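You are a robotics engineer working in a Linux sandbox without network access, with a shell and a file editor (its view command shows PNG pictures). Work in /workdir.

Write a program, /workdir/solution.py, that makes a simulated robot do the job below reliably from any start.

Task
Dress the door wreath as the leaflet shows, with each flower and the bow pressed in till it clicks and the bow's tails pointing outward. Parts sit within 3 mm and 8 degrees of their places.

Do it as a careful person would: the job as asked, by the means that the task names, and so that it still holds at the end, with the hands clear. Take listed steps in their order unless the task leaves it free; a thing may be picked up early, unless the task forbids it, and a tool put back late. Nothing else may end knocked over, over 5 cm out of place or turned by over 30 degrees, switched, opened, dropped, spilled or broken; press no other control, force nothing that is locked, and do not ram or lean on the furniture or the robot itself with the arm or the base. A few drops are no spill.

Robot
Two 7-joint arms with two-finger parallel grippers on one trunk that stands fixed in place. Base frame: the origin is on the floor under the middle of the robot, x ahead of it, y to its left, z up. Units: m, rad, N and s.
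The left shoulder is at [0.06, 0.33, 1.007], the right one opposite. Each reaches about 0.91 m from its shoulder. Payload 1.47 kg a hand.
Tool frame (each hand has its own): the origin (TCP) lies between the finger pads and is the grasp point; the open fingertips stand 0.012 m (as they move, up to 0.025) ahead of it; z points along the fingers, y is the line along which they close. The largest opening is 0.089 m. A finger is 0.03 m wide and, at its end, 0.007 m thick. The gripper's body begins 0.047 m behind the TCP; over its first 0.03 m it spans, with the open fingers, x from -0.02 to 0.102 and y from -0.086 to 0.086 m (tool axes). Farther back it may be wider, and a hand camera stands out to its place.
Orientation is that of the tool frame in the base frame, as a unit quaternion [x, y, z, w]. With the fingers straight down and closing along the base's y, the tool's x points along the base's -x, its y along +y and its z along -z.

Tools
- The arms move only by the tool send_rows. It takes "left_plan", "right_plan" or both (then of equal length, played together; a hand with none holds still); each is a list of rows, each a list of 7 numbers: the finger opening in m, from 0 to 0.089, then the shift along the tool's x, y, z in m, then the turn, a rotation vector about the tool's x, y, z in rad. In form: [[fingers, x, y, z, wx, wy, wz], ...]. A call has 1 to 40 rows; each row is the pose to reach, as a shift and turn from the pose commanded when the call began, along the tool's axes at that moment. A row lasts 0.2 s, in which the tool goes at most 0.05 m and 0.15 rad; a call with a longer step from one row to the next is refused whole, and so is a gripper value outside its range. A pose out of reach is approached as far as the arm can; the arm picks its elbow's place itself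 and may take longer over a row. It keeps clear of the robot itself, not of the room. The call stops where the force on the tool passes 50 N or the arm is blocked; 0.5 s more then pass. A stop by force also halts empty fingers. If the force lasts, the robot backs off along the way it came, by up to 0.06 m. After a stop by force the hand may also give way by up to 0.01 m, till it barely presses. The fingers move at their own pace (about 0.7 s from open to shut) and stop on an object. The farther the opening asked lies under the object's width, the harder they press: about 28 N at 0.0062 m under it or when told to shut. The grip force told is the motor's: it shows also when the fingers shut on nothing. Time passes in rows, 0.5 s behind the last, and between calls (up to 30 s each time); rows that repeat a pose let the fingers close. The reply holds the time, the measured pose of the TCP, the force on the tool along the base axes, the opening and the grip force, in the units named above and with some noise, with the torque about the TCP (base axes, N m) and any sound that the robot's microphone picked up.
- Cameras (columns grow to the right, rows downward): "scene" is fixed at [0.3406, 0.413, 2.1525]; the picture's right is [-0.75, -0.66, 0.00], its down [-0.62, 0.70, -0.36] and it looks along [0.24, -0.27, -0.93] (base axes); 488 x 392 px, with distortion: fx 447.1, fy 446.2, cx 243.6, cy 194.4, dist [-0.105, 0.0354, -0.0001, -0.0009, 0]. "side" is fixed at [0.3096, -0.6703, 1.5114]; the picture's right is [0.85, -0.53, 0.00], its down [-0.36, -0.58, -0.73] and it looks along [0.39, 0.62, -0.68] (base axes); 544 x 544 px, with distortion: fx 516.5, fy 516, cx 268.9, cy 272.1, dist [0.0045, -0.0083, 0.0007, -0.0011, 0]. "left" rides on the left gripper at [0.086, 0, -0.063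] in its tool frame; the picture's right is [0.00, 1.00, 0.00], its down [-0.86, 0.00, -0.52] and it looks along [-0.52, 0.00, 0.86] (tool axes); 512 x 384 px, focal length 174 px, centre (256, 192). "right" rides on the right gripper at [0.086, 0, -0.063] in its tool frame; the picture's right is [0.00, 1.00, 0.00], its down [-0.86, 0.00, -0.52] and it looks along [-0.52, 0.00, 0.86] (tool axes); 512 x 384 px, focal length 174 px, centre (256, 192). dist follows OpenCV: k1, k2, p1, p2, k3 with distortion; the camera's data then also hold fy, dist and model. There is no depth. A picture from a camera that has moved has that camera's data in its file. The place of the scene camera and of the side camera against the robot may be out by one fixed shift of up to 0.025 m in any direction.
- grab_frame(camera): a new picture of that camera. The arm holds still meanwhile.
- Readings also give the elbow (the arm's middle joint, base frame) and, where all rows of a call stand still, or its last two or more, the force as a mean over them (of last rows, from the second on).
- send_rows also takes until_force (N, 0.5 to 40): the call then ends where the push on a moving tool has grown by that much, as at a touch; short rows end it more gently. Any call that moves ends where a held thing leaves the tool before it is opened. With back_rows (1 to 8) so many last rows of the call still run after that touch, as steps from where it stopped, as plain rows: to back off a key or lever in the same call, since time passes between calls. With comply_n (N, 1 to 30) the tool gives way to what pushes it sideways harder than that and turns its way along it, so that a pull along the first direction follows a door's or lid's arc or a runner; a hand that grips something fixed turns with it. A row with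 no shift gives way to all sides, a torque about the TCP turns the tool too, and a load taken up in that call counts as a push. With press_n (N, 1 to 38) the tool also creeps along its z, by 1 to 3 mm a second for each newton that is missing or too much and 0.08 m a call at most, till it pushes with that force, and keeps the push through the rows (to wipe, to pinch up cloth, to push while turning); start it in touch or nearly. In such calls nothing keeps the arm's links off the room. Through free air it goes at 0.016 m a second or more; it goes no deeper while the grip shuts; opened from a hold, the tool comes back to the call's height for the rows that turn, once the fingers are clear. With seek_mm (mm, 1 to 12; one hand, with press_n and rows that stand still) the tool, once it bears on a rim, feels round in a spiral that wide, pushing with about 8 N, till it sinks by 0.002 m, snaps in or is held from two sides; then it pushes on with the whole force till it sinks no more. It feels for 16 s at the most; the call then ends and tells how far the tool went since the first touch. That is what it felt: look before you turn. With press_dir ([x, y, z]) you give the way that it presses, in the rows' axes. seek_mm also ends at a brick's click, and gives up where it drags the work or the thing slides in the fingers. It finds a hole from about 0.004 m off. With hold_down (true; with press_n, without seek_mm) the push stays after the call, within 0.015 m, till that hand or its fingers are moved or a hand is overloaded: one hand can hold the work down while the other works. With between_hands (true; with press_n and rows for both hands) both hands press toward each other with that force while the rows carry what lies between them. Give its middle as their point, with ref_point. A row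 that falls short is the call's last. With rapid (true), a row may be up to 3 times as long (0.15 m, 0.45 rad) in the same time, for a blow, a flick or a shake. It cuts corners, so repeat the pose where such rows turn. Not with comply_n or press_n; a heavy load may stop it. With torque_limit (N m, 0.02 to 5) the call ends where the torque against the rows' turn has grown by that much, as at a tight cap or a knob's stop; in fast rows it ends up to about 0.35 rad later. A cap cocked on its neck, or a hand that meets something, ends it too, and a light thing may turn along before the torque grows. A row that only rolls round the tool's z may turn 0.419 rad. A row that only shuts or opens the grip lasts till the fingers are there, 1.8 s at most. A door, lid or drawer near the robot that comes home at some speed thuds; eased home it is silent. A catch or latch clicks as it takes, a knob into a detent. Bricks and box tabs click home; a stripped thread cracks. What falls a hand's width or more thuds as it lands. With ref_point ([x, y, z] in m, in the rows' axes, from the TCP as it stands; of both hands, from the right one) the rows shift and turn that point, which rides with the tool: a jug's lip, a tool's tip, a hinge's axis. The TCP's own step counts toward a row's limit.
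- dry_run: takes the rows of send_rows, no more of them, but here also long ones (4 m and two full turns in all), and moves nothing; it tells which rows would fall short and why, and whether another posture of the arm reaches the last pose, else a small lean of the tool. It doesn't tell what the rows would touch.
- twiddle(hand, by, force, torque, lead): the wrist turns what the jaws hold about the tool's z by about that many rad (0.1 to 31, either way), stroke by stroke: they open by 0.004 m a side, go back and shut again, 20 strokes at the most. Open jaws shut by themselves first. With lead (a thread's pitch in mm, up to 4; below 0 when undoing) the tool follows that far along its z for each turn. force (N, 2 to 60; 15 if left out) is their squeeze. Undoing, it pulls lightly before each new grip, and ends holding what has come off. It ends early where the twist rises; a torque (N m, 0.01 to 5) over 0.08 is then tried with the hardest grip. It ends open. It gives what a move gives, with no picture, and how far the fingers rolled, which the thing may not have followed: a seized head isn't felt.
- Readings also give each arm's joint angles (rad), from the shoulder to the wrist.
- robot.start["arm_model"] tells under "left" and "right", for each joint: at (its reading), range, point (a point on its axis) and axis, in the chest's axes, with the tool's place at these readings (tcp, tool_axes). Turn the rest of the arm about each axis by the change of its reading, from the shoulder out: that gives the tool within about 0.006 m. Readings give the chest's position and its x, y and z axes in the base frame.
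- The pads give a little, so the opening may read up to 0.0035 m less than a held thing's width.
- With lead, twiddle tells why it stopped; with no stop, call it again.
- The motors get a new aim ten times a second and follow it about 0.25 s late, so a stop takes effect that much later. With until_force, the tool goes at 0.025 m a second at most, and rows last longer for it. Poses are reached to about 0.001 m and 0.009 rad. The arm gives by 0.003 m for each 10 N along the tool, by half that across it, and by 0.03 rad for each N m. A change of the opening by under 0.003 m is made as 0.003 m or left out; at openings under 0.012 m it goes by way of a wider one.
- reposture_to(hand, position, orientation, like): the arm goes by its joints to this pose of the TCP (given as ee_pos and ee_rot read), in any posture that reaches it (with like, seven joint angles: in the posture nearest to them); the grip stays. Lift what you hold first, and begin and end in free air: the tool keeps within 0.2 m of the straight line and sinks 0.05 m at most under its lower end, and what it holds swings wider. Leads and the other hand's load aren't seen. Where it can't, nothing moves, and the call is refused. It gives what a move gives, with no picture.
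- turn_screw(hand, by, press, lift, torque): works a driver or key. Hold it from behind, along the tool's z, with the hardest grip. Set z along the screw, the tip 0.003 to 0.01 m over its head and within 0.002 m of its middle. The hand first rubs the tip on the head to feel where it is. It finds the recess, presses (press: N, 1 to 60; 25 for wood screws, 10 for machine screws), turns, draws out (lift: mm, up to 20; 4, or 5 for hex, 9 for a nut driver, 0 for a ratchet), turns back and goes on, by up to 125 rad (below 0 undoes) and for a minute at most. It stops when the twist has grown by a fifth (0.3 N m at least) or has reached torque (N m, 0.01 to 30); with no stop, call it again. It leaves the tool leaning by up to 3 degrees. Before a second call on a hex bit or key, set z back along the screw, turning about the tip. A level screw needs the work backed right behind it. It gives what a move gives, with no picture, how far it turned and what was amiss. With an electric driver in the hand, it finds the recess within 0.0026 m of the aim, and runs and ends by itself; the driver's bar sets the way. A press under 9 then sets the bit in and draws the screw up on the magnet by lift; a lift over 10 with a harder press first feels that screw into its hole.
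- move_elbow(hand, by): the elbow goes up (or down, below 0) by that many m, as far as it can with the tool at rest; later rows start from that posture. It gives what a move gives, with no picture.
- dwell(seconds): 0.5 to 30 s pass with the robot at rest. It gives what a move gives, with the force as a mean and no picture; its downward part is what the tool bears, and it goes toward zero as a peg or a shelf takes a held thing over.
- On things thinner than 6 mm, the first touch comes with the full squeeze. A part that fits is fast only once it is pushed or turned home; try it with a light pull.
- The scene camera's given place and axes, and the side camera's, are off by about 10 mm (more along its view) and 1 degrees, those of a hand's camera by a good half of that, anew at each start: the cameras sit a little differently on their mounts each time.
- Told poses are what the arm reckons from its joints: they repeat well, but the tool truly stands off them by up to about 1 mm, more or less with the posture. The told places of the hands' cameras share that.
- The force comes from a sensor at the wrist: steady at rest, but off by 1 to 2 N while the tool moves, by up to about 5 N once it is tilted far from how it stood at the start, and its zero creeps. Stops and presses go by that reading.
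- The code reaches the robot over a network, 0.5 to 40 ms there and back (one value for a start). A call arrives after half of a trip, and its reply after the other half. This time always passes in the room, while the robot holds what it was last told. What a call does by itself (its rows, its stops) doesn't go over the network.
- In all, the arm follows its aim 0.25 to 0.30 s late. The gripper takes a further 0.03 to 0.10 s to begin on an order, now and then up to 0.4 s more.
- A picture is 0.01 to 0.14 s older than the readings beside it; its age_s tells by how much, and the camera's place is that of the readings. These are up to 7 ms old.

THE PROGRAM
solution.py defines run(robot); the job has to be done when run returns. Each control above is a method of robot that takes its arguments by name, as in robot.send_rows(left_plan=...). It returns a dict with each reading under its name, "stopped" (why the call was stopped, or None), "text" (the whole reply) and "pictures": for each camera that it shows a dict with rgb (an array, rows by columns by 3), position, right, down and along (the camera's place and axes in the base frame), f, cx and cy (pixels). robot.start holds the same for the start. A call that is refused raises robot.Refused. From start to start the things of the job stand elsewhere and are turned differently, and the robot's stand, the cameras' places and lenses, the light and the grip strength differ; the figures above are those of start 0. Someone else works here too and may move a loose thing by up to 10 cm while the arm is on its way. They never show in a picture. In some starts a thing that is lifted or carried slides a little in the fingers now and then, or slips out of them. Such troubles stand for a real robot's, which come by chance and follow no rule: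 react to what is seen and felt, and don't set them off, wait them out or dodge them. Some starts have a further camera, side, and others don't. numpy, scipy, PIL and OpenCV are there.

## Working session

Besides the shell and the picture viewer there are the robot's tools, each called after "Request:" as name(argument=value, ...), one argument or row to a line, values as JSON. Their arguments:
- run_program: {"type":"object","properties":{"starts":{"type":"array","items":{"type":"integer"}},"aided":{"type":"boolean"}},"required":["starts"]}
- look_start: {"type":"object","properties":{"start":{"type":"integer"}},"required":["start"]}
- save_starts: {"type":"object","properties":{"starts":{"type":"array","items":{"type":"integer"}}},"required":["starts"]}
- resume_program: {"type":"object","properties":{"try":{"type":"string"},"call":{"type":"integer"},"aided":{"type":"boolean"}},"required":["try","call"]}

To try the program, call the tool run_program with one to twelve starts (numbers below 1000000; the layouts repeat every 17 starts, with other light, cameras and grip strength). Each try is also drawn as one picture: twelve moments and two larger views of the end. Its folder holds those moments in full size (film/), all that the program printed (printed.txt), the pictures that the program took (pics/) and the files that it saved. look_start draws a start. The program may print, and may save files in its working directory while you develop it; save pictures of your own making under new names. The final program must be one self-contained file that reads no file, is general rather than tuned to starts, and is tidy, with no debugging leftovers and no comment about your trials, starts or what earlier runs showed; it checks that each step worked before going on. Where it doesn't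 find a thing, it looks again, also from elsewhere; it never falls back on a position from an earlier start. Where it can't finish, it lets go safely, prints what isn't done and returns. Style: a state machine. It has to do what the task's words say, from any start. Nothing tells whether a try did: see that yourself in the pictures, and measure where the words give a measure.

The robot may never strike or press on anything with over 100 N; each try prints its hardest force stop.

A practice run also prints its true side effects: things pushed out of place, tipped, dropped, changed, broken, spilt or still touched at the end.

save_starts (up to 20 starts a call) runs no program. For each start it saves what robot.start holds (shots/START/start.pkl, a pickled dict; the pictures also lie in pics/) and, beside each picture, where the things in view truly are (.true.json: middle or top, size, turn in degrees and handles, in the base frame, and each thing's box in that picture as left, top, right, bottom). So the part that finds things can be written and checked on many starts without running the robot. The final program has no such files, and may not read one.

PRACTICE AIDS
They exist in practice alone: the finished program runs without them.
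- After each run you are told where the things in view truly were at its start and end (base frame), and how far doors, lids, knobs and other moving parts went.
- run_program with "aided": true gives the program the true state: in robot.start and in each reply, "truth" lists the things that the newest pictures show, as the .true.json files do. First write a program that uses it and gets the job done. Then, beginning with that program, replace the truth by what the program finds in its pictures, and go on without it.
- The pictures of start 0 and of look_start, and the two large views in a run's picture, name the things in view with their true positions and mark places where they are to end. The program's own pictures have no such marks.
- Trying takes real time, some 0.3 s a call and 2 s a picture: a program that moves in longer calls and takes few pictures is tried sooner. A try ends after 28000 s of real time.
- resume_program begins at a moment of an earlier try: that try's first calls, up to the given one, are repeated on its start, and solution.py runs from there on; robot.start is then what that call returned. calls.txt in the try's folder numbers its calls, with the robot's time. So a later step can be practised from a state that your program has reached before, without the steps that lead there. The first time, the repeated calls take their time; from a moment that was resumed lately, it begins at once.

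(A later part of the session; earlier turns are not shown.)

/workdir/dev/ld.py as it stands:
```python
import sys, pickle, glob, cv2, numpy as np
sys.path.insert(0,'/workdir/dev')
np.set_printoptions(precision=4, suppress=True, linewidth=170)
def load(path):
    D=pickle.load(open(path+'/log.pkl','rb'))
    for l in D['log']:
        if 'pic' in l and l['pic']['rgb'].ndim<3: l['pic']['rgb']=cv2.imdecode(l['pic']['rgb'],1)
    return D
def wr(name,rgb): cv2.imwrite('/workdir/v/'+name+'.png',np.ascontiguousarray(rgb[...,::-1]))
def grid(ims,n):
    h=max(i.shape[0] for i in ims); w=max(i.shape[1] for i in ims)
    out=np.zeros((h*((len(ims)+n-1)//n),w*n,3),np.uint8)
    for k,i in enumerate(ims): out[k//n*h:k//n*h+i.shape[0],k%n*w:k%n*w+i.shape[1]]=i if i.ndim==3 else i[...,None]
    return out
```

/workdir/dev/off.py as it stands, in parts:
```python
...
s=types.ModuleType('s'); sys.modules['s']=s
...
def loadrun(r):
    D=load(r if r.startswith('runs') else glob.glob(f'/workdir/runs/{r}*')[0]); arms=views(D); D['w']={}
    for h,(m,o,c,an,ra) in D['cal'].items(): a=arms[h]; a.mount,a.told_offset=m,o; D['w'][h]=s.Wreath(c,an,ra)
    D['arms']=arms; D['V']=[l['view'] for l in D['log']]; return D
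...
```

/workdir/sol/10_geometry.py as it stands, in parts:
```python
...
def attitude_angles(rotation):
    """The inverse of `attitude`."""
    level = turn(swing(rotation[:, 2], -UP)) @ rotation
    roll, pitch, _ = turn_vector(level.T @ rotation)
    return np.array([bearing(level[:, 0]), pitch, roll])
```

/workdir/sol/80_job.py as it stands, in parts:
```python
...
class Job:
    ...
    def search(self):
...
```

Request:
run_program(
  starts=[18,19,21,24,25,27],
  aided=true,
)

```text
start 18: the program ran to its end; ended at 1702 s after 1392 calls; force stops 0; side effects: dw daisy is still touched; picture: runs/013_start18/film.png
truly, at the start (base frame, m): leaf collar middle [0.745, 0.468, 0.745], turned -179.0 degrees; leaf collar middle [0.778, 0.373, 0.745], turned -3.0 degrees; leaf collar middle [0.745, -0.065, 0.745], turned -26.0 degrees; leaf collar middle [0.729, -0.169, 0.745], turned -3.0 degrees; blue ribbon bow middle [0.62, -0.383, 0.759], turned 25.0 degrees; purple paper rose middle [0.54, -0.341, 0.752], turned 38.0 degrees; red paper gerbera middle [0.669, 0.639, 0.758], turned 76.0 degrees; white paper daisy middle [0.835, 0.474, 0.758], turned -58.0 degrees; pink paper rose middle [0.857, -0.099, 0.752], turned -63.0 degrees; yellow paper gerbera middle [0.544, -0.211, 0.762], turned -91.0 degrees; white paper daisy middle [0.631, 0.326, 0.753], turned 104.0 degrees; white paper daisy middle [0.621, -0.068, 0.762], turned -91.0 degrees; yellow paper gerbera middle [0.636, 0.522, 0.762], turned -90.0 degrees; pink paper rose middle [0.576, 0.326, 0.752], turned 5.0 degrees; white paper daisy middle [0.545, -0.067, 0.762], turned -91.0 degrees; red paper gerbera middle [0.621, -0.14, 0.762], turned -91.0 degrees
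truly, at the end (base frame, m): leaf collar middle [0.611, 0.249, 0.766], turned 160.0 degrees; leaf collar middle [0.769, 0.229, 0.766], turned -17.0 degrees; leaf collar middle [0.612, 0.051, 0.766], turned -15.0 degrees; leaf collar middle [0.77, 0.07, 0.766], turned 18.0 degrees; blue ribbon bow middle [0.62, -0.383, 0.759], turned 25.0 degrees; purple paper rose middle [0.573, 0.094, 0.77], turned 114.0 degrees; red paper gerbera middle [0.611, 0.249, 0.77], turned 41.0 degrees; white paper daisy middle [0.457, 0.401, 0.955], turned -69.0 degrees; pink paper rose middle [0.722, 0.038, 0.77], turned -135.0 degrees; yellow paper gerbera middle [0.77, 0.071, 0.77], turned -100.0 degrees; white paper daisy middle [0.796, 0.179, 0.767], turned 134.0 degrees; white paper daisy middle [0.665, 0.031, 0.766], turned -97.0 degrees; yellow paper gerbera middle [0.769, 0.23, 0.77], turned -115.0 degrees; pink paper rose middle [0.722, 0.262, 0.77], turned 126.0 degrees; white paper daisy middle [0.796, 0.122, 0.766], turned -84.0 degrees; red paper gerbera middle [0.612, 0.051, 0.77], turned -75.0 degrees
 left [0.1 0.1 0.1] dF [0.1 0.4 0.1]
  [1639] check l
   fit #242 q0.41 at [0.786 0.188 0.774] tilt 46 | err [-10.    8.7   6.8] true tilt 0
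daisy, check: it does not stand in its socket
  [1646] recover l
  [1648] inspect l
   fit #244 q0.36 at [0.788 0.188 0.771] tilt 43 | err [-8.4  9.1  3.6] true tilt 0
daisy, inspect: the close pictures do not show it
  [1654] recover l
[1657] == daisy 0
  [1657] inspect l
   fit #247 q0.87 at [0.834 0.473 0.758] tilt 0 | err [-0.9 -1.   0.2] true tilt 0
  [1665] pick l
   feel 2.0 False [10 20  0] left [ 0.1  0.1 -0.1] dF [-0.1  0.2  0.5]
   grip True w0.0433 asked 0.0401 gap 0.0429 f 7.7
  [1680] measure l
   held #251 q[0.93, 0.85, 0.86] foot moved [ 0.4  0.2 -0.5] turned [ 1. -0.  0.] shift [-1.  -0.1 -0.4 -0.1] at [0.556 0.244 0.871] tilt 21 | err [-0.9 -0.2  1.4] true tilt 22
  [1697] insert l
daisy, insert: its socket is not to be seen
  [1699] finish l
Not done: daisy on socket 0, daisy on socket 3, bow on socket 6
                                                                                                                                                                                                                                                                                                                                                                                                                                                                                                                                                                                                                                                                                                                                                                                                                                                                                                                                                                                                                                                                                                                                                                                                                                                                                                                                                                                                                                                                                                                                                            
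real 2034 pictures 255

start 19: the program ran to its end; ended at 1094 s after 852 calls; force stops 0; side effects: dw rose is still touched; picture: runs/013_start19/film.png
truly, at the start (base frame, m): leaf collar middle [0.784, 0.291, 0.745], turned -16.0 degrees; leaf collar middle [0.829, 0.166, 0.745], turned -166.0 degrees; leaf collar middle [0.738, -0.265, 0.745], turned -21.0 degrees; leaf collar middle [0.736, -0.373, 0.745], turned 7.0 degrees; blue ribbon bow middle [0.82, -0.552, 0.759], turned 68.0 degrees; purple paper rose middle [0.616, -0.563, 0.752], turned 143.0 degrees; red paper gerbera middle [0.507, 0.286, 0.758], turned -104.0 degrees; white paper daisy middle [0.636, 0.25, 0.762], turned -90.0 degrees; pink paper rose middle [0.864, -0.267, 0.752], turned 20.0 degrees; yellow paper gerbera middle [0.56, -0.422, 0.762], turned -90.0 degrees; white paper daisy middle [0.658, 0.14, 0.762], turned -31.0 degrees; white paper daisy middle [0.518, -0.234, 0.758], turned 94.0 degrees; yellow paper gerbera middle [0.661, 0.367, 0.758], turned 14.0 degrees; pink paper rose middle [0.641, 0.435, 0.752], turned -5.0 degrees; white paper daisy middle [0.548, -0.53, 0.758], turned -26.0 degrees; red paper gerbera middle [0.636, -0.35, 0.762], turned -90.0 degrees
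truly, at the end (base frame, m): leaf collar middle [0.771, 0.03, 0.766], turned -39.0 degrees; leaf collar middle [0.613, 0.05, 0.766], turned -179.0 degrees; leaf collar middle [0.611, -0.148, 0.766], turned -8.0 degrees; leaf collar middle [0.77, -0.129, 0.766], turned 27.0 degrees; blue ribbon bow middle [0.82, -0.552, 0.759], turned 68.0 degrees; purple paper rose middle [0.616, -0.563, 0.752], turned 143.0 degrees; red paper gerbera middle [0.613, 0.05, 0.77], turned -132.0 degrees; white paper daisy middle [0.636, 0.25, 0.762], turned -90.0 degrees; pink paper rose middle [0.864, -0.267, 0.752], turned 20.0 degrees; yellow paper gerbera middle [0.77, -0.129, 0.77], turned -49.0 degrees; white paper daisy middle [0.658, 0.14, 0.762], turned -31.0 degrees; white paper daisy middle [0.518, -0.234, 0.758], turned 94.0 degrees; yellow paper gerbera middle [0.77, 0.03, 0.77], turned -47.0 degrees; pink paper rose middle [0.441, 0.398, 0.975], turned -47.0 degrees; white paper daisy middle [0.548, -0.53, 0.758], turned -26.0 degrees; red paper gerbera middle [0.612, -0.148, 0.77], turned -66.0 degrees
d [-0.8 -0.7 -1.2] turned [-3.  3. -0.] shift [-1.   0.5  0.2 -0.4] at [0.561 0.056 0.897] tilt 151 | err [ 0.3 -0.5 -1.5] true tilt 156
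pink rose, measure: it is not clear how it sits in the fingers
  [1055] recover l
  [1056] measure l
   held #148 q[0.75, 0.82, 0.0] foot moved [ 0.1 -0.7 -1.5] turned [-2.  3. -0.] shift [-0.7  0.7  0.3 -0.6] at [0.562 0.057 0.898] tilt 152 | err [ 0.8 -0.  -1.2] true tilt 156
pink rose, measure: it is not clear how it sits in the fingers
  [1073] recover l
  [1075] measure l
   held #151 q[0.75, 0.79, 0.0] foot moved [-0.2 -0.8 -1.4] turned [-2.  3. -0.] shift [-0.8  0.7  0.3 -0.6] at [0.561 0.057 0.898] tilt 152 | err [ 0.8  0.3 -1.4] true tilt 156
pink rose, measure: it is not clear how it sits in the fingers
  [1091] finish l
Not done: pink rose on socket 2, purple rose on socket 5, pink rose on socket 10, purple rose on socket 7, daisy on socket 12, daisy on socket 9, daisy on socket 0, daisy on socket 3, bow on socket 6
                                                                                                                                                                                                                                                                                                                                                                                                                                                                                                                                                                                                                                                                                                                                                                                                                                                                                                                                                                                                                                                                                                                                                                                                                                                                                                                                                                                                                                                                                                                                                            
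real 1376 pictures 154

start 21: the program ran to its end; ended at 849 s after 653 calls; force stops 0; side effects: dw gerbera is still touched; picture: runs/013_start21/film.png
truly, at the start (base frame, m): leaf collar middle [0.866, 0.327, 0.745], turned -91.0 degrees; leaf collar middle [0.829, 0.203, 0.745], turned 164.0 degrees; leaf collar middle [0.745, -0.265, 0.745], turned -26.0 degrees; leaf collar middle [0.73, -0.371, 0.745], turned -2.0 degrees; blue ribbon bow middle [0.857, -0.492, 0.759], turned -119.0 degrees; purple paper rose middle [0.881, -0.326, 0.752], turned 79.0 degrees; red paper gerbera middle [0.673, 0.309, 0.762], turned 2.0 degrees; white paper daisy middle [0.5, 0.157, 0.758], turned -40.0 degrees; pink paper rose middle [0.701, -0.534, 0.752], turned -96.0 degrees; yellow paper gerbera middle [0.549, -0.469, 0.758], turned -144.0 degrees; white paper daisy middle [0.528, 0.417, 0.758], turned -5.0 degrees; white paper daisy middle [0.636, -0.278, 0.762], turned -90.0 degrees; yellow paper gerbera middle [0.613, 0.414, 0.758], turned 45.0 degrees; pink paper rose middle [0.709, 0.193, 0.752], turned 73.0 degrees; white paper daisy middle [0.509, -0.378, 0.758], turned 168.0 degrees; red paper gerbera middle [0.515, -0.252, 0.758], turned 43.0 degrees
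truly, at the end (base frame, m): leaf collar middle [0.464, -0.034, 0.765], turned -68.0 degrees; leaf collar middle [0.585, 0.068, 0.772], turned -161.0 degrees; leaf collar middle [0.606, -0.169, 0.773], turned 30.0 degrees; leaf collar middle [0.701, -0.041, 0.779], turned 65.0 degrees; blue ribbon bow middle [0.857, -0.492, 0.759], turned -119.0 degrees; purple paper rose middle [0.881, -0.326, 0.752], turned 79.0 degrees; red paper gerbera middle [0.673, 0.309, 0.762], turned 2.0 degrees; white paper daisy middle [0.5, 0.157, 0.758], turned -40.0 degrees; pink paper rose middle [0.701, -0.534, 0.752], turned -96.0 degrees; yellow paper gerbera middle [0.701, -0.041, 0.783], turned -136.0 degrees; white paper daisy middle [0.528, 0.417, 0.758], turned -5.0 degrees; white paper daisy middle [0.635, -0.277, 0.762], turned -89.0 degrees; yellow paper gerbera middle [0.463, 0.399, 0.971], turned 57.0 degrees; pink paper rose middle [0.709, 0.193, 0.752], turned 73.0 degrees; white paper daisy middle [0.509, -0.378, 0.758], turned 168.0 degrees; red paper gerbera middle [0.607, -0.17, 0.777], turned 114.0 degrees
0.   0.7  0.1 -0.7] at [0.566 0.044 0.882] tilt 54 | err [0.6 0.6 2.6] true tilt 56
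yellow gerbera, measure: it is not clear how it sits in the fingers
  [809] recover l
  [811] measure l
   held #121 q[0.75, 0.09, 0.0] foot moved [ 7.2  1.4 -5.9] turned [-4. 15. -1.] shift [ 0.   0.5 -0.1 -0.6] at [0.565 0.044 0.881] tilt 54 | err [1.3 0.4 2. ] true tilt 56
yellow gerbera, measure: it is not clear how it sits in the fingers
  [827] recover l
  [829] measure l
   held #124 q[0.72, 0.0, 0.07] foot moved [ 7.8  1.1 -6. ] turned [-3. 17. -1.] shift [ 0.3  0.4 -0.1 -0.4] at [0.566 0.044 0.881] tilt 55 | err [0.6 0.6 2. ] true tilt 57
yellow gerbera, measure: it is not clear how it sits in the fingers
  [846] finish l
Not done: yellow gerbera on socket 1, red gerbera on socket 4, pink rose on socket 2, purple rose on socket 5, pink rose on socket 10, purple rose on socket 7, daisy on socket 12, daisy on socket 9, daisy on socket 0, daisy on socket 3, bow on socket 6
                                                                                                                                                                                                                                                                                                                                                                                                                                                                                                                                                                                                                                                                                                                                                                                                                                                                                                                                                                                                                                                                                                                                                                                                                                                                                                                                                                                                                                                                                                                                                            
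real 1188 pictures 127

start 24: the program ran to its end; ended at 1598 s after 1289 calls; force stops 0; side effects: none; picture: runs/013_start24/film.png
truly, at the start (base frame, m): leaf collar middle [0.737, 0.412, 0.745], turned 151.0 degrees; leaf collar middle [0.792, 0.275, 0.745], turned 29.0 degrees; leaf collar middle [0.745, -0.165, 0.745], turned -26.0 degrees; leaf collar middle [0.754, -0.275, 0.745], turned 2.0 degrees; blue ribbon bow middle [0.937, -0.237, 0.759], turned 89.0 degrees; purple paper rose middle [0.568, -0.245, 0.766], turned -88.0 degrees; red paper gerbera middle [0.554, 0.518, 0.758], turned 24.0 degrees; white paper daisy middle [0.636, 0.35, 0.762], turned -90.0 degrees; pink paper rose middle [0.617, -0.392, 0.752], turned -170.0 degrees; yellow paper gerbera middle [0.57, -0.317, 0.762], turned -88.0 degrees; white paper daisy middle [0.56, 0.278, 0.762], turned -90.0 degrees; white paper daisy middle [0.641, -0.171, 0.762], turned -88.0 degrees; yellow paper gerbera middle [0.637, 0.469, 0.758], turned 106.0 degrees; pink paper rose middle [0.487, 0.357, 0.75], turned -173.0 degrees; white paper daisy middle [0.517, -0.182, 0.753], turned 106.0 degrees; red paper gerbera middle [0.705, -0.464, 0.758], turned -170.0 degrees
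truly, at the end (base frame, m): leaf collar middle [0.612, 0.15, 0.766], turned 130.0 degrees; leaf collar middle [0.769, 0.131, 0.766], turned 22.0 degrees; leaf collar middle [0.611, -0.048, 0.766], turned -13.0 degrees; leaf collar middle [0.77, -0.029, 0.766], turned 20.0 degrees; blue ribbon bow middle [0.937, -0.237, 0.759], turned 89.0 degrees; purple paper rose middle [0.567, -0.246, 0.766], turned -88.0 degrees; red paper gerbera middle [0.612, 0.15, 0.77], turned -15.0 degrees; white paper daisy middle [0.632, 0.351, 0.762], turned -87.0 degrees; pink paper rose middle [0.617, -0.392, 0.752], turned -170.0 degrees; yellow paper gerbera middle [0.77, -0.029, 0.77], turned -59.0 degrees; white paper daisy middle [0.56, 0.276, 0.762], turned -87.0 degrees; white paper daisy middle [0.641, -0.171, 0.762], turned -88.0 degrees; yellow paper gerbera middle [0.77, 0.13, 0.77], turned 9.0 degrees; pink paper rose middle [0.723, 0.163, 0.77], turned 156.0 degrees; white paper daisy middle [0.517, -0.182, 0.753], turned 106.0 degrees; red paper gerbera middle [0.612, -0.048, 0.77], turned -132.0 degrees
 dF [-0.2 -0.5  0.8]
  [1526] check l
   fit #238 q0.75 at [0.58  0.115 0.782] tilt 51
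purple rose, check: it does not stand in its socket
  [1532] recover l
  [1534] inspect l
   fit #240 q0.87 at [0.575 0.107 0.774] tilt 0
  [1541] pick l
   feel 2.0 False [17 -5  0] left [-0.3  0.4 -0.7] dF [0.1 0.5 0. ]
   grip True w0.0352 asked 0.0320 gap 0.0351 f 11.0
  [1558] measure l
   held #244 q[0.9, 0.75, 0.83] foot moved [-0.6 -0.8  2.9] turned [ 2.  1. -0.] shift [-0.7  0.4 -0.9 -0.9] at [0.561 0.143 0.872] tilt 28
  [1574] insert l
   socket [0.5741 0.1076 0.7672] moved [-0.3  0.4  0. ]
   feel 3 False [17 -6 -2] left [-0.3 -0.4 -0.2] dF [ 0.3 -0.5  0.7]
  [1588] check l
   fit #248 q0.75 at [0.58  0.115 0.783] tilt 51
purple rose, check: it does not stand in its socket
  [1594] finish l
Not done: purple rose on socket 5, pink rose on socket 10, purple rose on socket 7, daisy on socket 12, daisy on socket 9, daisy on socket 0, daisy on socket 3, bow on socket 6
                                                                                                                                                                                                                                                                                                                                                                                                                                                                                                                                                                                                                                                                                                                                                                                                                                                                                                                                                                                                                                                                                                                                                                                                                                                                                                                                                                                                                                                                                                                                                            
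real 1912 pictures 250

start 25: the program ran to its end; ended at 391 s after 342 calls; force stops 0; side effects: dw gerbera is still touched; picture: runs/013_start25/film.png
truly, at the start (base frame, m): leaf collar middle [0.873, 0.304, 0.745], turned 131.0 degrees; leaf collar middle [0.733, 0.185, 0.745], turned -168.0 degrees; leaf collar middle [0.729, -0.289, 0.745], turned -11.0 degrees; leaf collar middle [0.86, -0.461, 0.745], turned 134.0 degrees; blue ribbon bow middle [0.747, -0.548, 0.759], turned 85.0 degrees; purple paper rose middle [0.636, -0.223, 0.752], turned 63.0 degrees; red paper gerbera middle [0.497, 0.319, 0.758], turned 148.0 degrees; white paper daisy middle [0.731, 0.395, 0.758], turned -74.0 degrees; pink paper rose middle [0.847, -0.288, 0.752], turned -163.0 degrees; yellow paper gerbera middle [0.509, -0.44, 0.754], turned 57.0 degrees; white paper daisy middle [0.702, 0.297, 0.758], turned 87.0 degrees; white paper daisy middle [0.715, -0.376, 0.758], turned -17.0 degrees; yellow paper gerbera middle [0.601, 0.408, 0.758], turned 79.0 degrees; pink paper rose middle [0.555, 0.23, 0.766], turned -87.0 degrees; white paper daisy middle [0.56, -0.278, 0.762], turned -90.0 degrees; red paper gerbera middle [0.631, -0.527, 0.758], turned -113.0 degrees
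truly, at the end (base frame, m): leaf collar middle [0.769, 0.029, 0.766], turned 106.0 degrees; leaf collar middle [0.612, 0.049, 0.766], turned 180.0 degrees; leaf collar middle [0.77, -0.13, 0.766], turned -2.0 degrees; leaf collar middle [0.611, -0.148, 0.766], turned 158.0 degrees; blue ribbon bow middle [0.747, -0.548, 0.759], turned 85.0 degrees; purple paper rose middle [0.636, -0.223, 0.752], turned 63.0 degrees; red paper gerbera middle [0.497, 0.319, 0.758], turned 148.0 degrees; white paper daisy middle [0.731, 0.395, 0.758], turned -74.0 degrees; pink paper rose middle [0.847, -0.288, 0.752], turned -163.0 degrees; yellow paper gerbera middle [0.461, -0.401, 0.957], turned 55.0 degrees; white paper daisy middle [0.702, 0.297, 0.758], turned 87.0 degrees; white paper daisy middle [0.715, -0.376, 0.758], turned -17.0 degrees; yellow paper gerbera middle [0.601, 0.408, 0.758], turned 79.0 degrees; pink paper rose middle [0.555, 0.23, 0.766], turned -87.0 degrees; white paper daisy middle [0.56, -0.278, 0.762], turned -90.0 degrees; red paper gerbera middle [0.631, -0.527, 0.758], turned -113.0 degrees
erbera, recover: the right arm fell short
  [368] recover r
yellow gerbera, recover: the right arm fell short
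  [371] recover r
yellow gerbera, recover: the right arm fell short
  [373] recover r
yellow gerbera, recover: the right arm fell short
  [375] recover r
yellow gerbera, recover: the right arm fell short
  [377] recover r
yellow gerbera, recover: the right arm fell short
  [379] recover r
yellow gerbera, recover: the right arm fell short
  [381] recover r
yellow gerbera, recover: the right arm fell short
  [384] recover r
yellow gerbera, recover: the right arm fell short
  [386] recover r
yellow gerbera, recover: the right arm fell short
  [388] finish r
Not done: yellow gerbera on socket 11, red gerbera on socket 8, yellow gerbera on socket 1, red gerbera on socket 4, pink rose on socket 2, purple rose on socket 5, pink rose on socket 10, purple rose on socket 7, daisy on socket 12, daisy on socket 9, daisy on socket 0, daisy on socket 3, bow on socket 6
                                                                                                                                                                                                                                                                                                                                                                                                                                                                                                                                                                                                                                                                                                                                                                                                                                                                                                                                                                                                                                                                                                                                                                                                                                                                                                                                                                                                                                                                                                                                                            
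real 539 pictures 65

start 27: the program ran to its end; ended at 1918 s after 1526 calls; force stops 0; side effects: dw daisy is still touched; picture: runs/013_start27/film.png
truly, at the start (base frame, m): leaf collar middle [0.839, 0.379, 0.745], turned -6.0 degrees; leaf collar middle [0.786, 0.266, 0.745], turned -68.0 degrees; leaf collar middle [0.745, -0.165, 0.745], turned -26.0 degrees; leaf collar middle [0.745, -0.265, 0.745], turned 4.0 degrees; blue ribbon bow middle [0.723, -0.355, 0.763], turned -90.0 degrees; purple paper rose middle [0.909, -0.354, 0.752], turned 73.0 degrees; red paper gerbera middle [0.652, 0.531, 0.758], turned -84.0 degrees; white paper daisy middle [0.516, 0.487, 0.758], turned -101.0 degrees; pink paper rose middle [0.598, -0.417, 0.752], turned 175.0 degrees; yellow paper gerbera middle [0.516, -0.268, 0.762], turned -54.0 degrees; white paper daisy middle [0.509, 0.253, 0.758], turned -39.0 degrees; white paper daisy middle [0.725, -0.472, 0.758], turned 15.0 degrees; yellow paper gerbera middle [0.636, 0.422, 0.762], turned -90.0 degrees; pink paper rose middle [0.742, 0.495, 0.752], turned 16.0 degrees; white paper daisy middle [0.549, -0.172, 0.762], turned -88.0 degrees; red paper gerbera middle [0.628, -0.242, 0.762], turned -88.0 degrees
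truly, at the end (base frame, m): leaf collar middle [0.611, 0.148, 0.766], turned -23.0 degrees; leaf collar middle [0.768, 0.13, 0.766], turned -81.0 degrees; leaf collar middle [0.613, -0.049, 0.766], turned -13.0 degrees; leaf collar middle [0.77, -0.029, 0.766], turned 20.0 degrees; blue ribbon bow middle [0.723, -0.355, 0.763], turned -90.0 degrees; purple paper rose middle [0.574, -0.007, 0.77], turned -52.0 degrees; red paper gerbera middle [0.61, 0.148, 0.77], turned -119.0 degrees; white paper daisy middle [0.516, 0.487, 0.758], turned -101.0 degrees; pink paper rose middle [0.723, -0.062, 0.77], turned -162.0 degrees; yellow paper gerbera middle [0.77, -0.029, 0.77], turned -25.0 degrees; white paper daisy middle [0.509, 0.253, 0.758], turned -39.0 degrees; white paper daisy middle [0.452, -0.401, 0.953], turned 128.0 degrees; yellow paper gerbera middle [0.768, 0.13, 0.77], turned -120.0 degrees; pink paper rose middle [0.721, 0.162, 0.77], turned -81.0 degrees; white paper daisy middle [0.796, 0.022, 0.767], turned -79.0 degrees; red paper gerbera middle [0.612, -0.05, 0.77], turned -75.0 degrees
s not to be seen
  [1850] recover r
  [1852] measure r
   held #287 q[0.93, 0.87, 0.78] foot moved [ 0.3 -1.1 -0.7] turned [ 2. -0.  1.] shift [-0.1  0.1 -0.  -0.1] at [ 0.552 -0.048  0.871] tilt 32 | err [ 0.4  0.1 -0.8] true tilt 34
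  [1869] insert r
daisy, insert: its socket is not to be seen
  [1872] recover r
  [1873] measure r
   held #291 q[0.92, 0.88, 0.7] foot moved [-0.9  0.5  0.9] turned [-1.  0. -1.] shift [-0.4 -0.  -0.   0. ] at [ 0.551 -0.048  0.87 ] tilt 31 | err [-0.2  0.1 -2.3] true tilt 34
  [1890] insert r
daisy, insert: its socket is not to be seen
  [1893] recover r
  [1894] measure r
   held #295 q[0.93, 0.86, 0.7] foot moved [ 0.3  0.  -0.2] turned [-0.  0. -0.] shift [-0.3 -0.2  0.1  0.1] at [ 0.553 -0.048  0.872] tilt 31 | err [-0.1 -0.3 -1.3] true tilt 34
  [1911] insert r
daisy, insert: its socket is not to be seen
  [1914] finish r
Not done: daisy on socket 12, daisy on socket 9, daisy on socket 0, daisy on socket 3, bow on socket 6
                                                                                                                                                                                                                                                                                                                                                                                                                                                                                                                                                                                                                                                                                                                                                                                                                                                                                                                                                                                                                                                                                                                                                                                                                                                                                                                                                                                                                                                                                                                                                            
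real 2367 pictures 299
```

```bash
cd /workdir; cat > dev/brief.py <<'E'
import sys,re,glob
# one line per part
for p in sys.argv[1:]:
  for f in sorted(glob.glob(f'/workdir/runs/{p}*/printed.txt')):
    print('#',f.split('/')[-2]); out=''
    for l in open(f):
        l=l.rstrip(); x=l.strip()
        if not x: continue
        if '==' in l: print(out); out=l.replace('== ','')+': '
        elif x.startswith('fit'): m=re.search(r'q(\S+).*?tilt (\d+)',x); out+=f"f{m[1][1:]}"+(f"t{m[2]}" if m[2]!='0' else '')+(' y'+x.split('yawerr ')[1] if 'yawerr' in x else '')+' '
        elif x.startswith('held'): q=eval(re.search(r'q(\[.*?\])',x)[1]); out+=f"h{min(q):.2f} ".replace('0.','.')
        elif x.startswith('feel 3'): out+='x' if 'True' in x else 'o '
        elif x.startswith('feel 2'): out+='T ' if 'True' in x else ''
        elif x.startswith('grip'): out+=f"g{float(x.split()[-1]):.0f} "
        elif x.startswith('reposture'): out+='R ' if 'True' in x else 'R! '
        elif 'heard' in x: out+=x.split('heard:')[1].strip()[:8]+' '
        elif x.startswith('STOP'): out+='<'+x[5:60]+'> '
        elif re.match(r'\[\d+\] (stage|align|review)',x): out+=x.split()[1].upper()+' '
        elif not l.startswith(' '): out+='{'+(l.split(', ',1)[-1] if not l.startswith('Not') else l)[:48]+'} '
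    print(out[:900])
E
python dev/brief.py 013 | cut -c1-420
```

```text
# 013_start18
R 
[71] collar 1: f.86 g17 h.71 o f.78 
[135] collar 4: f.85 g18 h.72 xxxxo f.79 
[210] collar 11: f.86 {pick: it is no longer where it was seen} f.87 g18 h.69 o f.81 
[287] collar 8: f.88 g18 h.78 o f.82 
[343] yellow gerbera 11: f.94 g7 h.83 o f.90 snap 
[410] red gerbera 8: f.95 g7 h.78 o f.95 snap 
[477] yellow gerbera 1: f.94 g8 h.85 o f.90 snap 
[549] red gerbera 4: f.93 g8 h.84 o f.95 snap 
[619] pink rose 2: f.86t60 T g8 h.78 o f.79t58 {check: it does not stand in its socket} f.75t50 g9 h.74 o f.77t58 {check: it does not stand in its socket} f.77t50 g5 h.75 o f.75t55 {check: it does not stand in its socket} f.76t46 g7 h.74 o f.76t51 snap 
[883] purple rose 5: f.87t60 g7 h.77 o f.65t61 {check: it does not stand in its socket} f.84 g5 h.81 o f.84 snap 
[1013] pink rose 10: f.89t60 g6 h.72 o f.73t60 {check: it does not stand in its socket} f.88 g5 h.75 o f.88 snap 
[1154] purple rose 7: f.89t62 g8 h.80 o f.71t57 {check: it does not stand in its socket} f.74t44 g8 h.78 o f.79t38 snap 
[1300] daisy 12: f.93 T g8 h.71 o f.94 snap 
[1373] daisy 9: f.94 g7 h.77 o f.94 snap 
[1444] daisy 0: f.71t50 g6 R! {measure: the right arm cannot reach there} R! {measure: the right arm cannot reach there} R! {measure: the right arm cannot reach there} R! {measure: the right arm cannot reach there} R! {measure: the right arm cannot reach there} R! {measure: the right arm cannot reach there} R! {measure: the right arm cannot reach there} R! {measure: the right arm cannot reach there} R! {measure: the 
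[1657] daisy 0: f.87 g8 h.85 {insert: its socket is not to be seen} {Not done: daisy on socket 0, daisy on socket 3, } {real 2034 pictures 255} 
# 013_start19
R 
[71] collar 1: f.87 g17 h.70 o f.78 
[135] collar 4: f.87 g18 h.67 o f.79 
[193] collar 11: f.83 g16 h.77 xxxxxxxo f.77 
[284] collar 8: f.84 g18 h.75 o f.78 
[340] yellow gerbera 11: f.93 g11 h.84 o f.89 snap 
[408] red gerbera 8: f.94 g6 h.83 o f.94 snap 
[477] yellow gerbera 1: f.94 g6 h.80 xxxxo f.88 snap 
[559] red gerbera 4: f.95 g6 h.74 xxxo f.95 snap 
[642] pink rose 2: f.88t61 g5 h.56 xxxxxxxx{insert: it did not go into its socket} h.56 xxxxxxxxxxxxxxo f.08t96 {check: it does not stand in its socket} f.55t179 g12 h.00 {measure: it is not clear how it sits in the fing} h.00 {measure: it is not clear how it sits in the fing} h.00 {measure: it is not clear how it sits in the fing} h.00 {measure: it is not clear how it sits in the fing} h.00 {measure: it is not clear
# 013_start21
R 
[72] collar 1: f.88 g18 h.74 o f.79 
[136] collar 4: f.86 <[157] stopped in row 3 (left hand): the held thing left> g19 h.69 o f.80 
[192] collar 11: f.87 g17 h.76 xxxo f.79 
[266] collar 8: f.86 g18 h.76 xxxxo f.79 
[337] yellow gerbera 11: f.94 g9 h.81 o f.90 snap 
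[408] red gerbera 8: f.94 g7 h.82 o f.95 snap 
[474] yellow gerbera 1: f.93 g10 h.75 xxxxxxxxxxxxx{insert: it did not go into its socket} h.45 STAGE <[600] stopped in row 3 (left hand): the arm was blocked> {stage: stopped in row 3 (left hand): the arm was} h.55 STAGE <[630] stopped in row 3 (left hand): the arm was blocked> {stage: stopped in row 3 (left hand): the arm was} h.47 STAGE <[660] stopped in row 3 (left hand): the arm was blocked> {stage: stopped in r
# 013_start24
R R 
[73] collar 1: f.88 g18 h.73 xxxo f.80 
[153] collar 4: f.88 g18 h.73 o f.80 
[210] collar 11: f.84 g18 h.79 o f.78 
[272] collar 8: f.84 g18 h.79 xxxxxo f.79 
[352] yellow gerbera 11: f.94 g12 h.89 xxxxxxxo f.89 snap 
[436] red gerbera 8: f.95 g8 h.88 o f.95 snap 
[505] yellow gerbera 1: f.95 g9 h.83 o f.91 snap 
[578] red gerbera 4: f.95 g7 h.75 xxxo f.95 snap 
[664] pink rose 2: f.88t53 g5 h.76 xo f.86 snap 
[738] purple rose 5: f.86t61 g16 h.75 xxo f.77t47 {check: it does not stand in its socket} f.85 g8 h.75 o f.76t50 {check: it does not stand in its socket} f.86 g7 h.79 o f.74t51 {check: it does not stand in its socket} f.86 g7 h.76 o f.76t53 {check: it does not stand in its socket} f.86 g5 h.76 o f.76t52 {check: it does not stand in its socket} f.86 g7 h.76 o f.75t50 {check: it does not stand in its socket} f.87 g6 h
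# 013_start25
R R 
[72] collar 1: f.88 g18 h.65 o f.79 
[136] collar 4: f.87 g18 h.77 o f.79 
[191] collar 11: f.86 g16 h.79 o f.80 
[254] collar 8: f.88 g16 h.66 o f.80 
[310] yellow gerbera 11: f.92t46 g9 {measure: a move was refused: row 1 steps farther} {recover: a move was refused: row 1 steps farther} {recover: the right arm fell short} {recover: the right arm fell short} {recover: the right arm fell short} {recover: the right arm fell short} {recover: the right arm fell short} {recover: the right arm fell short} {recover: the right arm fell short} {recover: the right arm fell s
# 013_start27
R 
[72] collar 1: f.86 T g17 h.64 o f.78 
[138] collar 4: f.85 g19 h.69 o f.77 
[194] collar 11: f.82 g18 h.75 xxxxo f.77 
[277] collar 8: f.81 g18 h.77 xxxxxxo f.77 
[355] yellow gerbera 11: f.94t4 g5 h.80 xxxxf.90 snap 
[436] red gerbera 8: f.95 g7 h.70 xxxxo f.94 snap 
[527] yellow gerbera 1: f.94 g6 h.70 o f.89 snap 
[600] red gerbera 4: f.93 g5 h.72 o f.95 snap 
[667] pink rose 2: f.89t62 g5 h.62 o f.74t54 snap 
[740] purple rose 5: f.85t59 T {pick: the fingers met something on the way down} f.86t59 T g6 h.56 o f.87 snap 
[841] pink rose 10: f.84t60 g6 h.80 xo f.75t51 {check: it does not stand in its socket} f.75t42 g8 h.76 o f.74t51 {check: it does not stand in its socket} f.75t42 g6 h.76 o f.74t51 {check: it does not stand in its socket} f.76t42 g7 h.78 o f.74t51 snap 
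[1096] purple rose 7: f.85t62 <[1118] stopped in row 3 (right hand): the held thing le> g9 h.78 o f.80t40 {check: it does not stand in its socket} f.80t37 g5 h.58 o f.81t38 {check: it does not stand in its socket} f.84 g6 h.75 o f.80t39 {check: it does not stand in its socket} f.84 g5 h.76 o f.78t42 {check: it does not stand in its socket} f.85 g7 h.75 o f.81t39 {check: it does not stand in its socket} f.78t38 g9 h.7
[1551] daisy 12: f.86 T g8 h.87 R o f.41t43 {check: it does not stand in its socket} f.39t43 {inspect: the close pictures do not show it} 
[1637] daisy 12: f.87 {pick: it is no longer where it was seen} f.77t51 g5 h.74 {insert: its socket is not to be seen} h.72 {insert: its socket is not to be seen} h.74 {insert: its socket is not to be seen} h.69 {insert: its socket is not to be seen} h.75 {insert: its socket is not to be seen} h.76 {insert: its socket is not to be seen} h.82 {insert: its socket is not to be seen} h.78 {insert: its socket is not to be
```

```bash
cd /workdir; grep -A14 "^\[310\]" runs/013_start25/printed.txt | cut -c1-330; echo; grep -A45 "^\[474\]" runs/013_start21/printed.txt | cut -c1-260; echo; grep -A16 "^\[1444\]" runs/013_start18/printed.txt | cut -c1-260
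```

```text
[310] == yellow gerbera 11
  [310] inspect r
   fit #60 q0.92 at [ 0.508 -0.439  0.752] tilt 46 | err [-1.   0.8 -1.6] true tilt 47
  [318] pick r
   feel 2.0 False [-5 50 -5] left [-0.7  0.4  0. ] dF [0.2 0.  0. ]
   grip True w0.0515 asked 0.0483 gap 0.0507 f 8.7
  [333] measure r
yellow gerbera, measure: a move was refused: row 1 steps farther than a row can; nothing moved
  [350] recover r
yellow gerbera, recover: a move was refused: row 1 steps farther than a row can; nothing moved
  [362] recover r
yellow gerbera, recover: the right arm fell short
  [364] recover r
yellow gerbera, recover: the right arm fell short
  [366] recover r

[474] == yellow gerbera 1
  [474] inspect r
   fit #80 q0.93 at [0.613 0.414 0.757] tilt 0 | err [ 0.5 -0.1 -0.6] true tilt 0
  [485] pick l
   feel 2.0 False [ 9 15  0] left [-0.1 -0.4 -0. ] dF [ 0.1 -0.1  0.2]
   grip True w0.0515 asked 0.0483 gap 0.0512 f 9.9
  [501] measure l
   held #84 q[0.89, 0.77, 0.75] foot moved [-0.5  0.1 -1.2] turned [1. 1. 0.] shift [-0.4  0.5  0.3 -0.2] at [0.557 0.047 0.876] tilt 21 | err [-0.5  0.6  0.2] true tilt 20
  [518] insert l
   socket [0.7708 0.0302 0.7709] moved [1.1 0.5 0. ]
   feel 3 True [-20  14  -1] left [-0.  -0.3 14.4] dF [-0.4 -0.1 -0.1]
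   feel 3 True [-20  14  -1] left [-0.1 -0.4 15.6] dF [-0.3  0.   0.1]
   feel 3 True [-20  14  -1] left [-0.  -0.9 14.5] dF [-1.6 -1.2  0.6]
   feel 3 True [-20  14  -1] left [ 0.5  0.5 14.6] dF [1.2 0.3 0.2]
   feel 3 True [-20  14  -1] left [ 0.5  0.9 13.6] dF [-1.   0.5 -1.1]
   feel 3 True [-20  14  -1] left [0.6 1.1 4. ] dF [ 0.8 -0.3 -0.1]
   feel 3 True [-20  14  -1] left [0.8 0.8 4.5] dF [1.2 1.7 0.7]
   feel 3 True [-20  14  -1] left [ 0.  -0.2  3.5] dF [ 0.2 -0.1  0.6]
   feel 3 True [-20  14  -1] left [-0.5 -0.8  3.3] dF [-0.2 -0.5  0.5]
   feel 3 True [-20  14  -1] left [-1.1 -1.4  3. ] dF [-0.2  0.   0. ]
   feel 3 True [-20  14  -1] left [-0.1 -0.2  3.3] dF [-0.1 -0.4  0.4]
   feel 3 True [-20  14  -1] left [-0.3  0.1  3.6] dF [-0.1 -0.4 -0.1]
   feel 3 True [-20  14  -1] left [-0.3  0.3  3.8] dF [-0.2 -0.2 -0.1]
yellow gerbera, insert: it did not go into its socket
  [573] recover l
  [574] measure l
   held #88 q[0.86, 0.45, 0.8] foot moved [12.7 -0.2 -0.2] turned [ 0. 25.  1.] shift [ 0.3  0.4  0.3 -0.3] at [0.563 0.045 0.876] tilt 33 | err [0.2 0.7 1.2] true tilt 34
  [591] stage l
   STOP [600] stopped in row 3 (left hand): the arm was blocked (hand on something outside); the commanded pose is now the measured one
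yellow gerbera, stage: stopped in row 3 (left hand): the arm was blocked (hand on something outside); the commanded pose is now the measured one
  [600] recover l
  [601] measure l
   held #91 q[0.88, 0.55, 0.83] foot moved [ 2.4  1.8 -5.5] turned [-3. -1.  1.] shift [-0.1  0.7  0.2 -0.5] at [0.565 0.046 0.882] tilt 35 | err [-0.3  0.   1.2] true tilt 35
  [620] stage l
   STOP [630] stopped in row 3 (left hand): the arm was blocked (hand on something outside); the commanded pose is now the measured one
yellow gerbera, stage: stopped in row 3 (left hand): the arm was blocked (hand on something outside); the commanded pose is now the measured one
  [630] recover l
  [632] measure l
   held #94 q[0.85, 0.47, 0.52] foot moved [ 2.3  2.  -3.4] turned [-4.  4.  1.] shift [ 0.2  0.4  0.4 -0.1] at [0.563 0.044 0.879] tilt 40 | err [-0.8  0.8  1.2] true tilt 42
  [651] stage l
   STOP [660] stopped in row 3 (left hand): the arm was blocked (hand on something outside); the commanded pose is now the measured one
yellow gerbera, stage: stopped in row 3 (left hand): the arm was blocked (hand on something outside); the commanded pose is now the measured one
  [660] recover l
  [661] measure l
   held #97 q[0.76, 0.06, 0.0] foot moved [ 8.   1.2 -6.1] turned [-3. 15. -1.] shift [-0.1  0.5 -0.2 -0.6] at [0.566 0.044 0.881] tilt 54 | err [0.9 1.5 1.9] true tilt 56
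yellow gerbera, measure: it is not clear how it sits in the fingers

[1444] == daisy 0
  [1444] inspect r
   fit #224 q0.71 at [0.63  0.325 0.753] tilt 50 | err [-1.1 -1.5  0.1] true tilt 53
  [1456] pick l
   feel 2.0 False [-90 -10  10] left [ 0.4 -0.   0.1] dF [0.2 0.  0. ]
   grip True w0.0433 asked 0.0401 gap 0.0425 f 5.8
  [1472] measure l
   reposture right False [0.52 0.13 0.95] [70 61  0] [ 2.1  0.8 -2.5  2.6  0.8  1.  -0.8]
daisy, measure: the right arm cannot reach there
  [1481] recover l
  [1484] measure l
   reposture right False [0.52 0.13 0.95] [70 61  0] [ 2.2  0.8 -2.5  2.6  0.8  1.  -0.8]
daisy, measure: the right arm cannot reach there
  [1488] recover l
  [1491] measure l
   reposture right False [0.52 0.13 0.95] [70 61  0] [ 2.2  0.8 -2.5  2.6  0.8  1.  -0.8]
daisy, measure: the right arm cannot reach there
```

```bash
cd /workdir; grep -A48 "^\[642\]" runs/013_start19/printed.txt | cut -c1-230
```

```text
[642] == pink rose 2
  [642] inspect l
   fit #100 q0.88 at [0.643 0.437 0.75 ] tilt 61 | err [ 1.9  1.7 -1.9] true tilt 63
  [651] pick l
   feel 2.0 False [-3 45  0] left [-0.2  0.1  0.6] dF [-0.1  0.2  0.1]
   grip True w0.0352 asked 0.0320 gap 0.0348 f 4.9
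  [667] measure l
   held #104 q[0.91, 0.56, 0.87] foot moved [-0.6  0.5  0.4] turned [ 1.  0. -0.] shift [-0.6  0.3 -0.2 -0.4] at [0.565 0.045 0.876] tilt 38 | err [-0.2 -0.5 -2.3] true tilt 41
  [684] insert l
   socket [0.7239 0.0652 0.767 ] moved [-0.3  1.6  0. ]
   feel 3 True [ 98 -17  -1] left [ 0.4  0.3 14.7] dF [-0.2  0.1  0.6]
   feel 3 True [ 98 -17  -1] left [ 0.3  0.2 14.7] dF [ 0.1 -0.2  0.6]
   feel 3 True [ 98 -17  -1] left [ 0.6 -0.4 14.5] dF [-0.2 -0.1  1.1]
   feel 3 True [ 98 -17  -1] left [ 0.4 -1.  14.5] dF [-0.3  0.   0.9]
   feel 3 True [ 98 -17  -1] left [ 0.2 -0.6 14.4] dF [0.2 0.1 0.6]
   feel 3 True [ 98 -17  -1] left [-0.1 -0.4 14.2] dF [0.3 0.2 0.8]
   feel 3 True [ 98 -17  -1] left [ 0.1 -0.9 13.6] dF [ 0.6 -0.2  1.1]
   feel 3 True [ 98 -17  -1] left [-0.2 -0.2 13.6] dF [-0.6  0.4  0. ]
pink rose, insert: it did not go into its socket
  [732] recover l
  [734] measure l
   held #108 q[0.92, 0.56, 0.81] foot moved [ 2.7 -2.1 -2.2] turned [ 3.  5. -1.] shift [-0.5  0.5 -0.2 -0.6] at [0.568 0.047 0.877] tilt 40 | err [ 0.6 -0.3 -2.6] true tilt 43
  [749] insert l
   socket [0.7241 0.0649 0.767 ] moved [0.6 0.9 0. ]
   feel 3 True [ 97 -21  -5] left [ 0.5 -0.3 15. ] dF [ 0.2 -0.1  1. ]
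   feel 3 True [ 97 -21  -5] left [-0.2  0.  14.7] dF [-0.1 -0.3  0.8]
   feel 3 True [ 97 -21  -5] left [-0.1 -0.3 14.8] dF [ 0.  -0.3  0.9]
   feel 3 True [ 97 -21  -5] left [ 0.5  0.1 14.6] dF [ 0.1 -0.1  0.9]
   feel 3 True [ 97 -21  -5] left [ 0.1 -0.1 14.6] dF [ 0.1 -0.3  1.3]
   feel 3 True [ 97 -21  -5] left [ 0.   0.1 14.3] dF [ 0.1 -0.1  1. ]
   feel 3 True [ 97 -21  -5] left [-0.1 -0.4 14. ] dF [0.4 0.  0.6]
   feel 3 True [ 97 -21  -5] left [ 0.7 -0.7 14. ] dF [-0.1 -0.1  1. ]
   feel 3 True [ 97 -21  -5] left [ 0.6 -0.3  4.5] dF [-0.2 -0.5  0.8]
   feel 3 True [ 97 -21  -5] left [ 0.1 -0.4  4.3] dF [-0.1 -0.4  1.1]
   feel 3 True [ 97 -21  -5] left [-0.4 -0.9  4.1] dF [ 0.4 -0.5  0.9]
   feel 3 True [ 97 -21  -5] left [-0.3  0.4  4.2] dF [ 0.1 -0.3  0.4]
   feel 3 True [ 97 -21  -5] left [-0.7  0.9  3.7] dF [-1.   0.5  0.1]
   feel 3 True [ 97 -21  -5] left [ 0.9 -0.5  3.2] dF [ 0.  -0.5  1. ]
   feel 3 False [ 97 -21  -5] left [ 0.3 -0.5  2.4] dF [ 0.3 -1.1  2.9]
  [836] check l
   fit #112 q0.08 at [0.734 0.051 0.753] tilt 96
pink rose, check: it does not stand in its socket
  [845] recover l
  [847] inspect l
   fit #114 q0.55 at [0.698 0.015 0.768] tilt 179 | err [ 1.   1.5 -2.7] true tilt 180
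  [854] pick l
   feel 2.0 False [-106    5    0] left [0.6 0.3 0.2] dF [0.  0.  0.1]
   grip True w0.0352 asked 0.0289 gap 0.034 f 11.9
  [870] measure l
```

```bash
cd /workdir; cat > dev/v5.py <<'E'
from off import *
D=loadrun(sys.argv[1]); wr(sys.argv[2],grid([D['log'][int(n)]['pic']['rgb'] for n in sys.argv[3:]],3))
for n in sys.argv[3:]: l=D['log'][int(n)]; print(n,l['tag'],l['side'],l['time'],l['tool'][:3,3].round(3),np.degrees(s.attitude_angles(l['tool'][:3,:3])).round())
E
python dev/v5.py 013_start21 a 84 88 90 91 93 96; awk '$2>585 && $2<606' runs/013_start21/calls.txt; ls runs/013_start21/film
```

```text
84 measure right 509.3 [ 0.518 -0.069  0.834] [70. 61.  0.]
88 measure right 582.7 [ 0.517 -0.068  0.835] [70. 61.  0.]
90 measure left 586.5 [0.559 0.055 0.896] [-20.  15. -22.]
91 measure right 612.1 [ 0.517 -0.068  0.836] [70. 61.  0.]
93 measure left 616.1 [0.559 0.055 0.896] [-20.  15. -22.]
96 measure left 646.2 [0.557 0.053 0.89 ] [-20.  15. -22.]
479 586.5 s send_rows
480 586.5 s grab_frame
481 586.5 s grab_frame
482 587.2 s dry_run
483 591.0 s send_rows
484 594.5 s dry_run
485 597.7 s send_rows
486 599.8 s send_rows
487 601.4 s send_rows
488 601.4 s dry_run
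489 605.9 s send_rows
00_0s.png
01_37s.png
02_72s.png
03_107s.png
04_150s.png
05_216s.png
06_268s.png
07_372s.png
08_509s.png
09_630s.png
10_742s.png
11_849s.png
```

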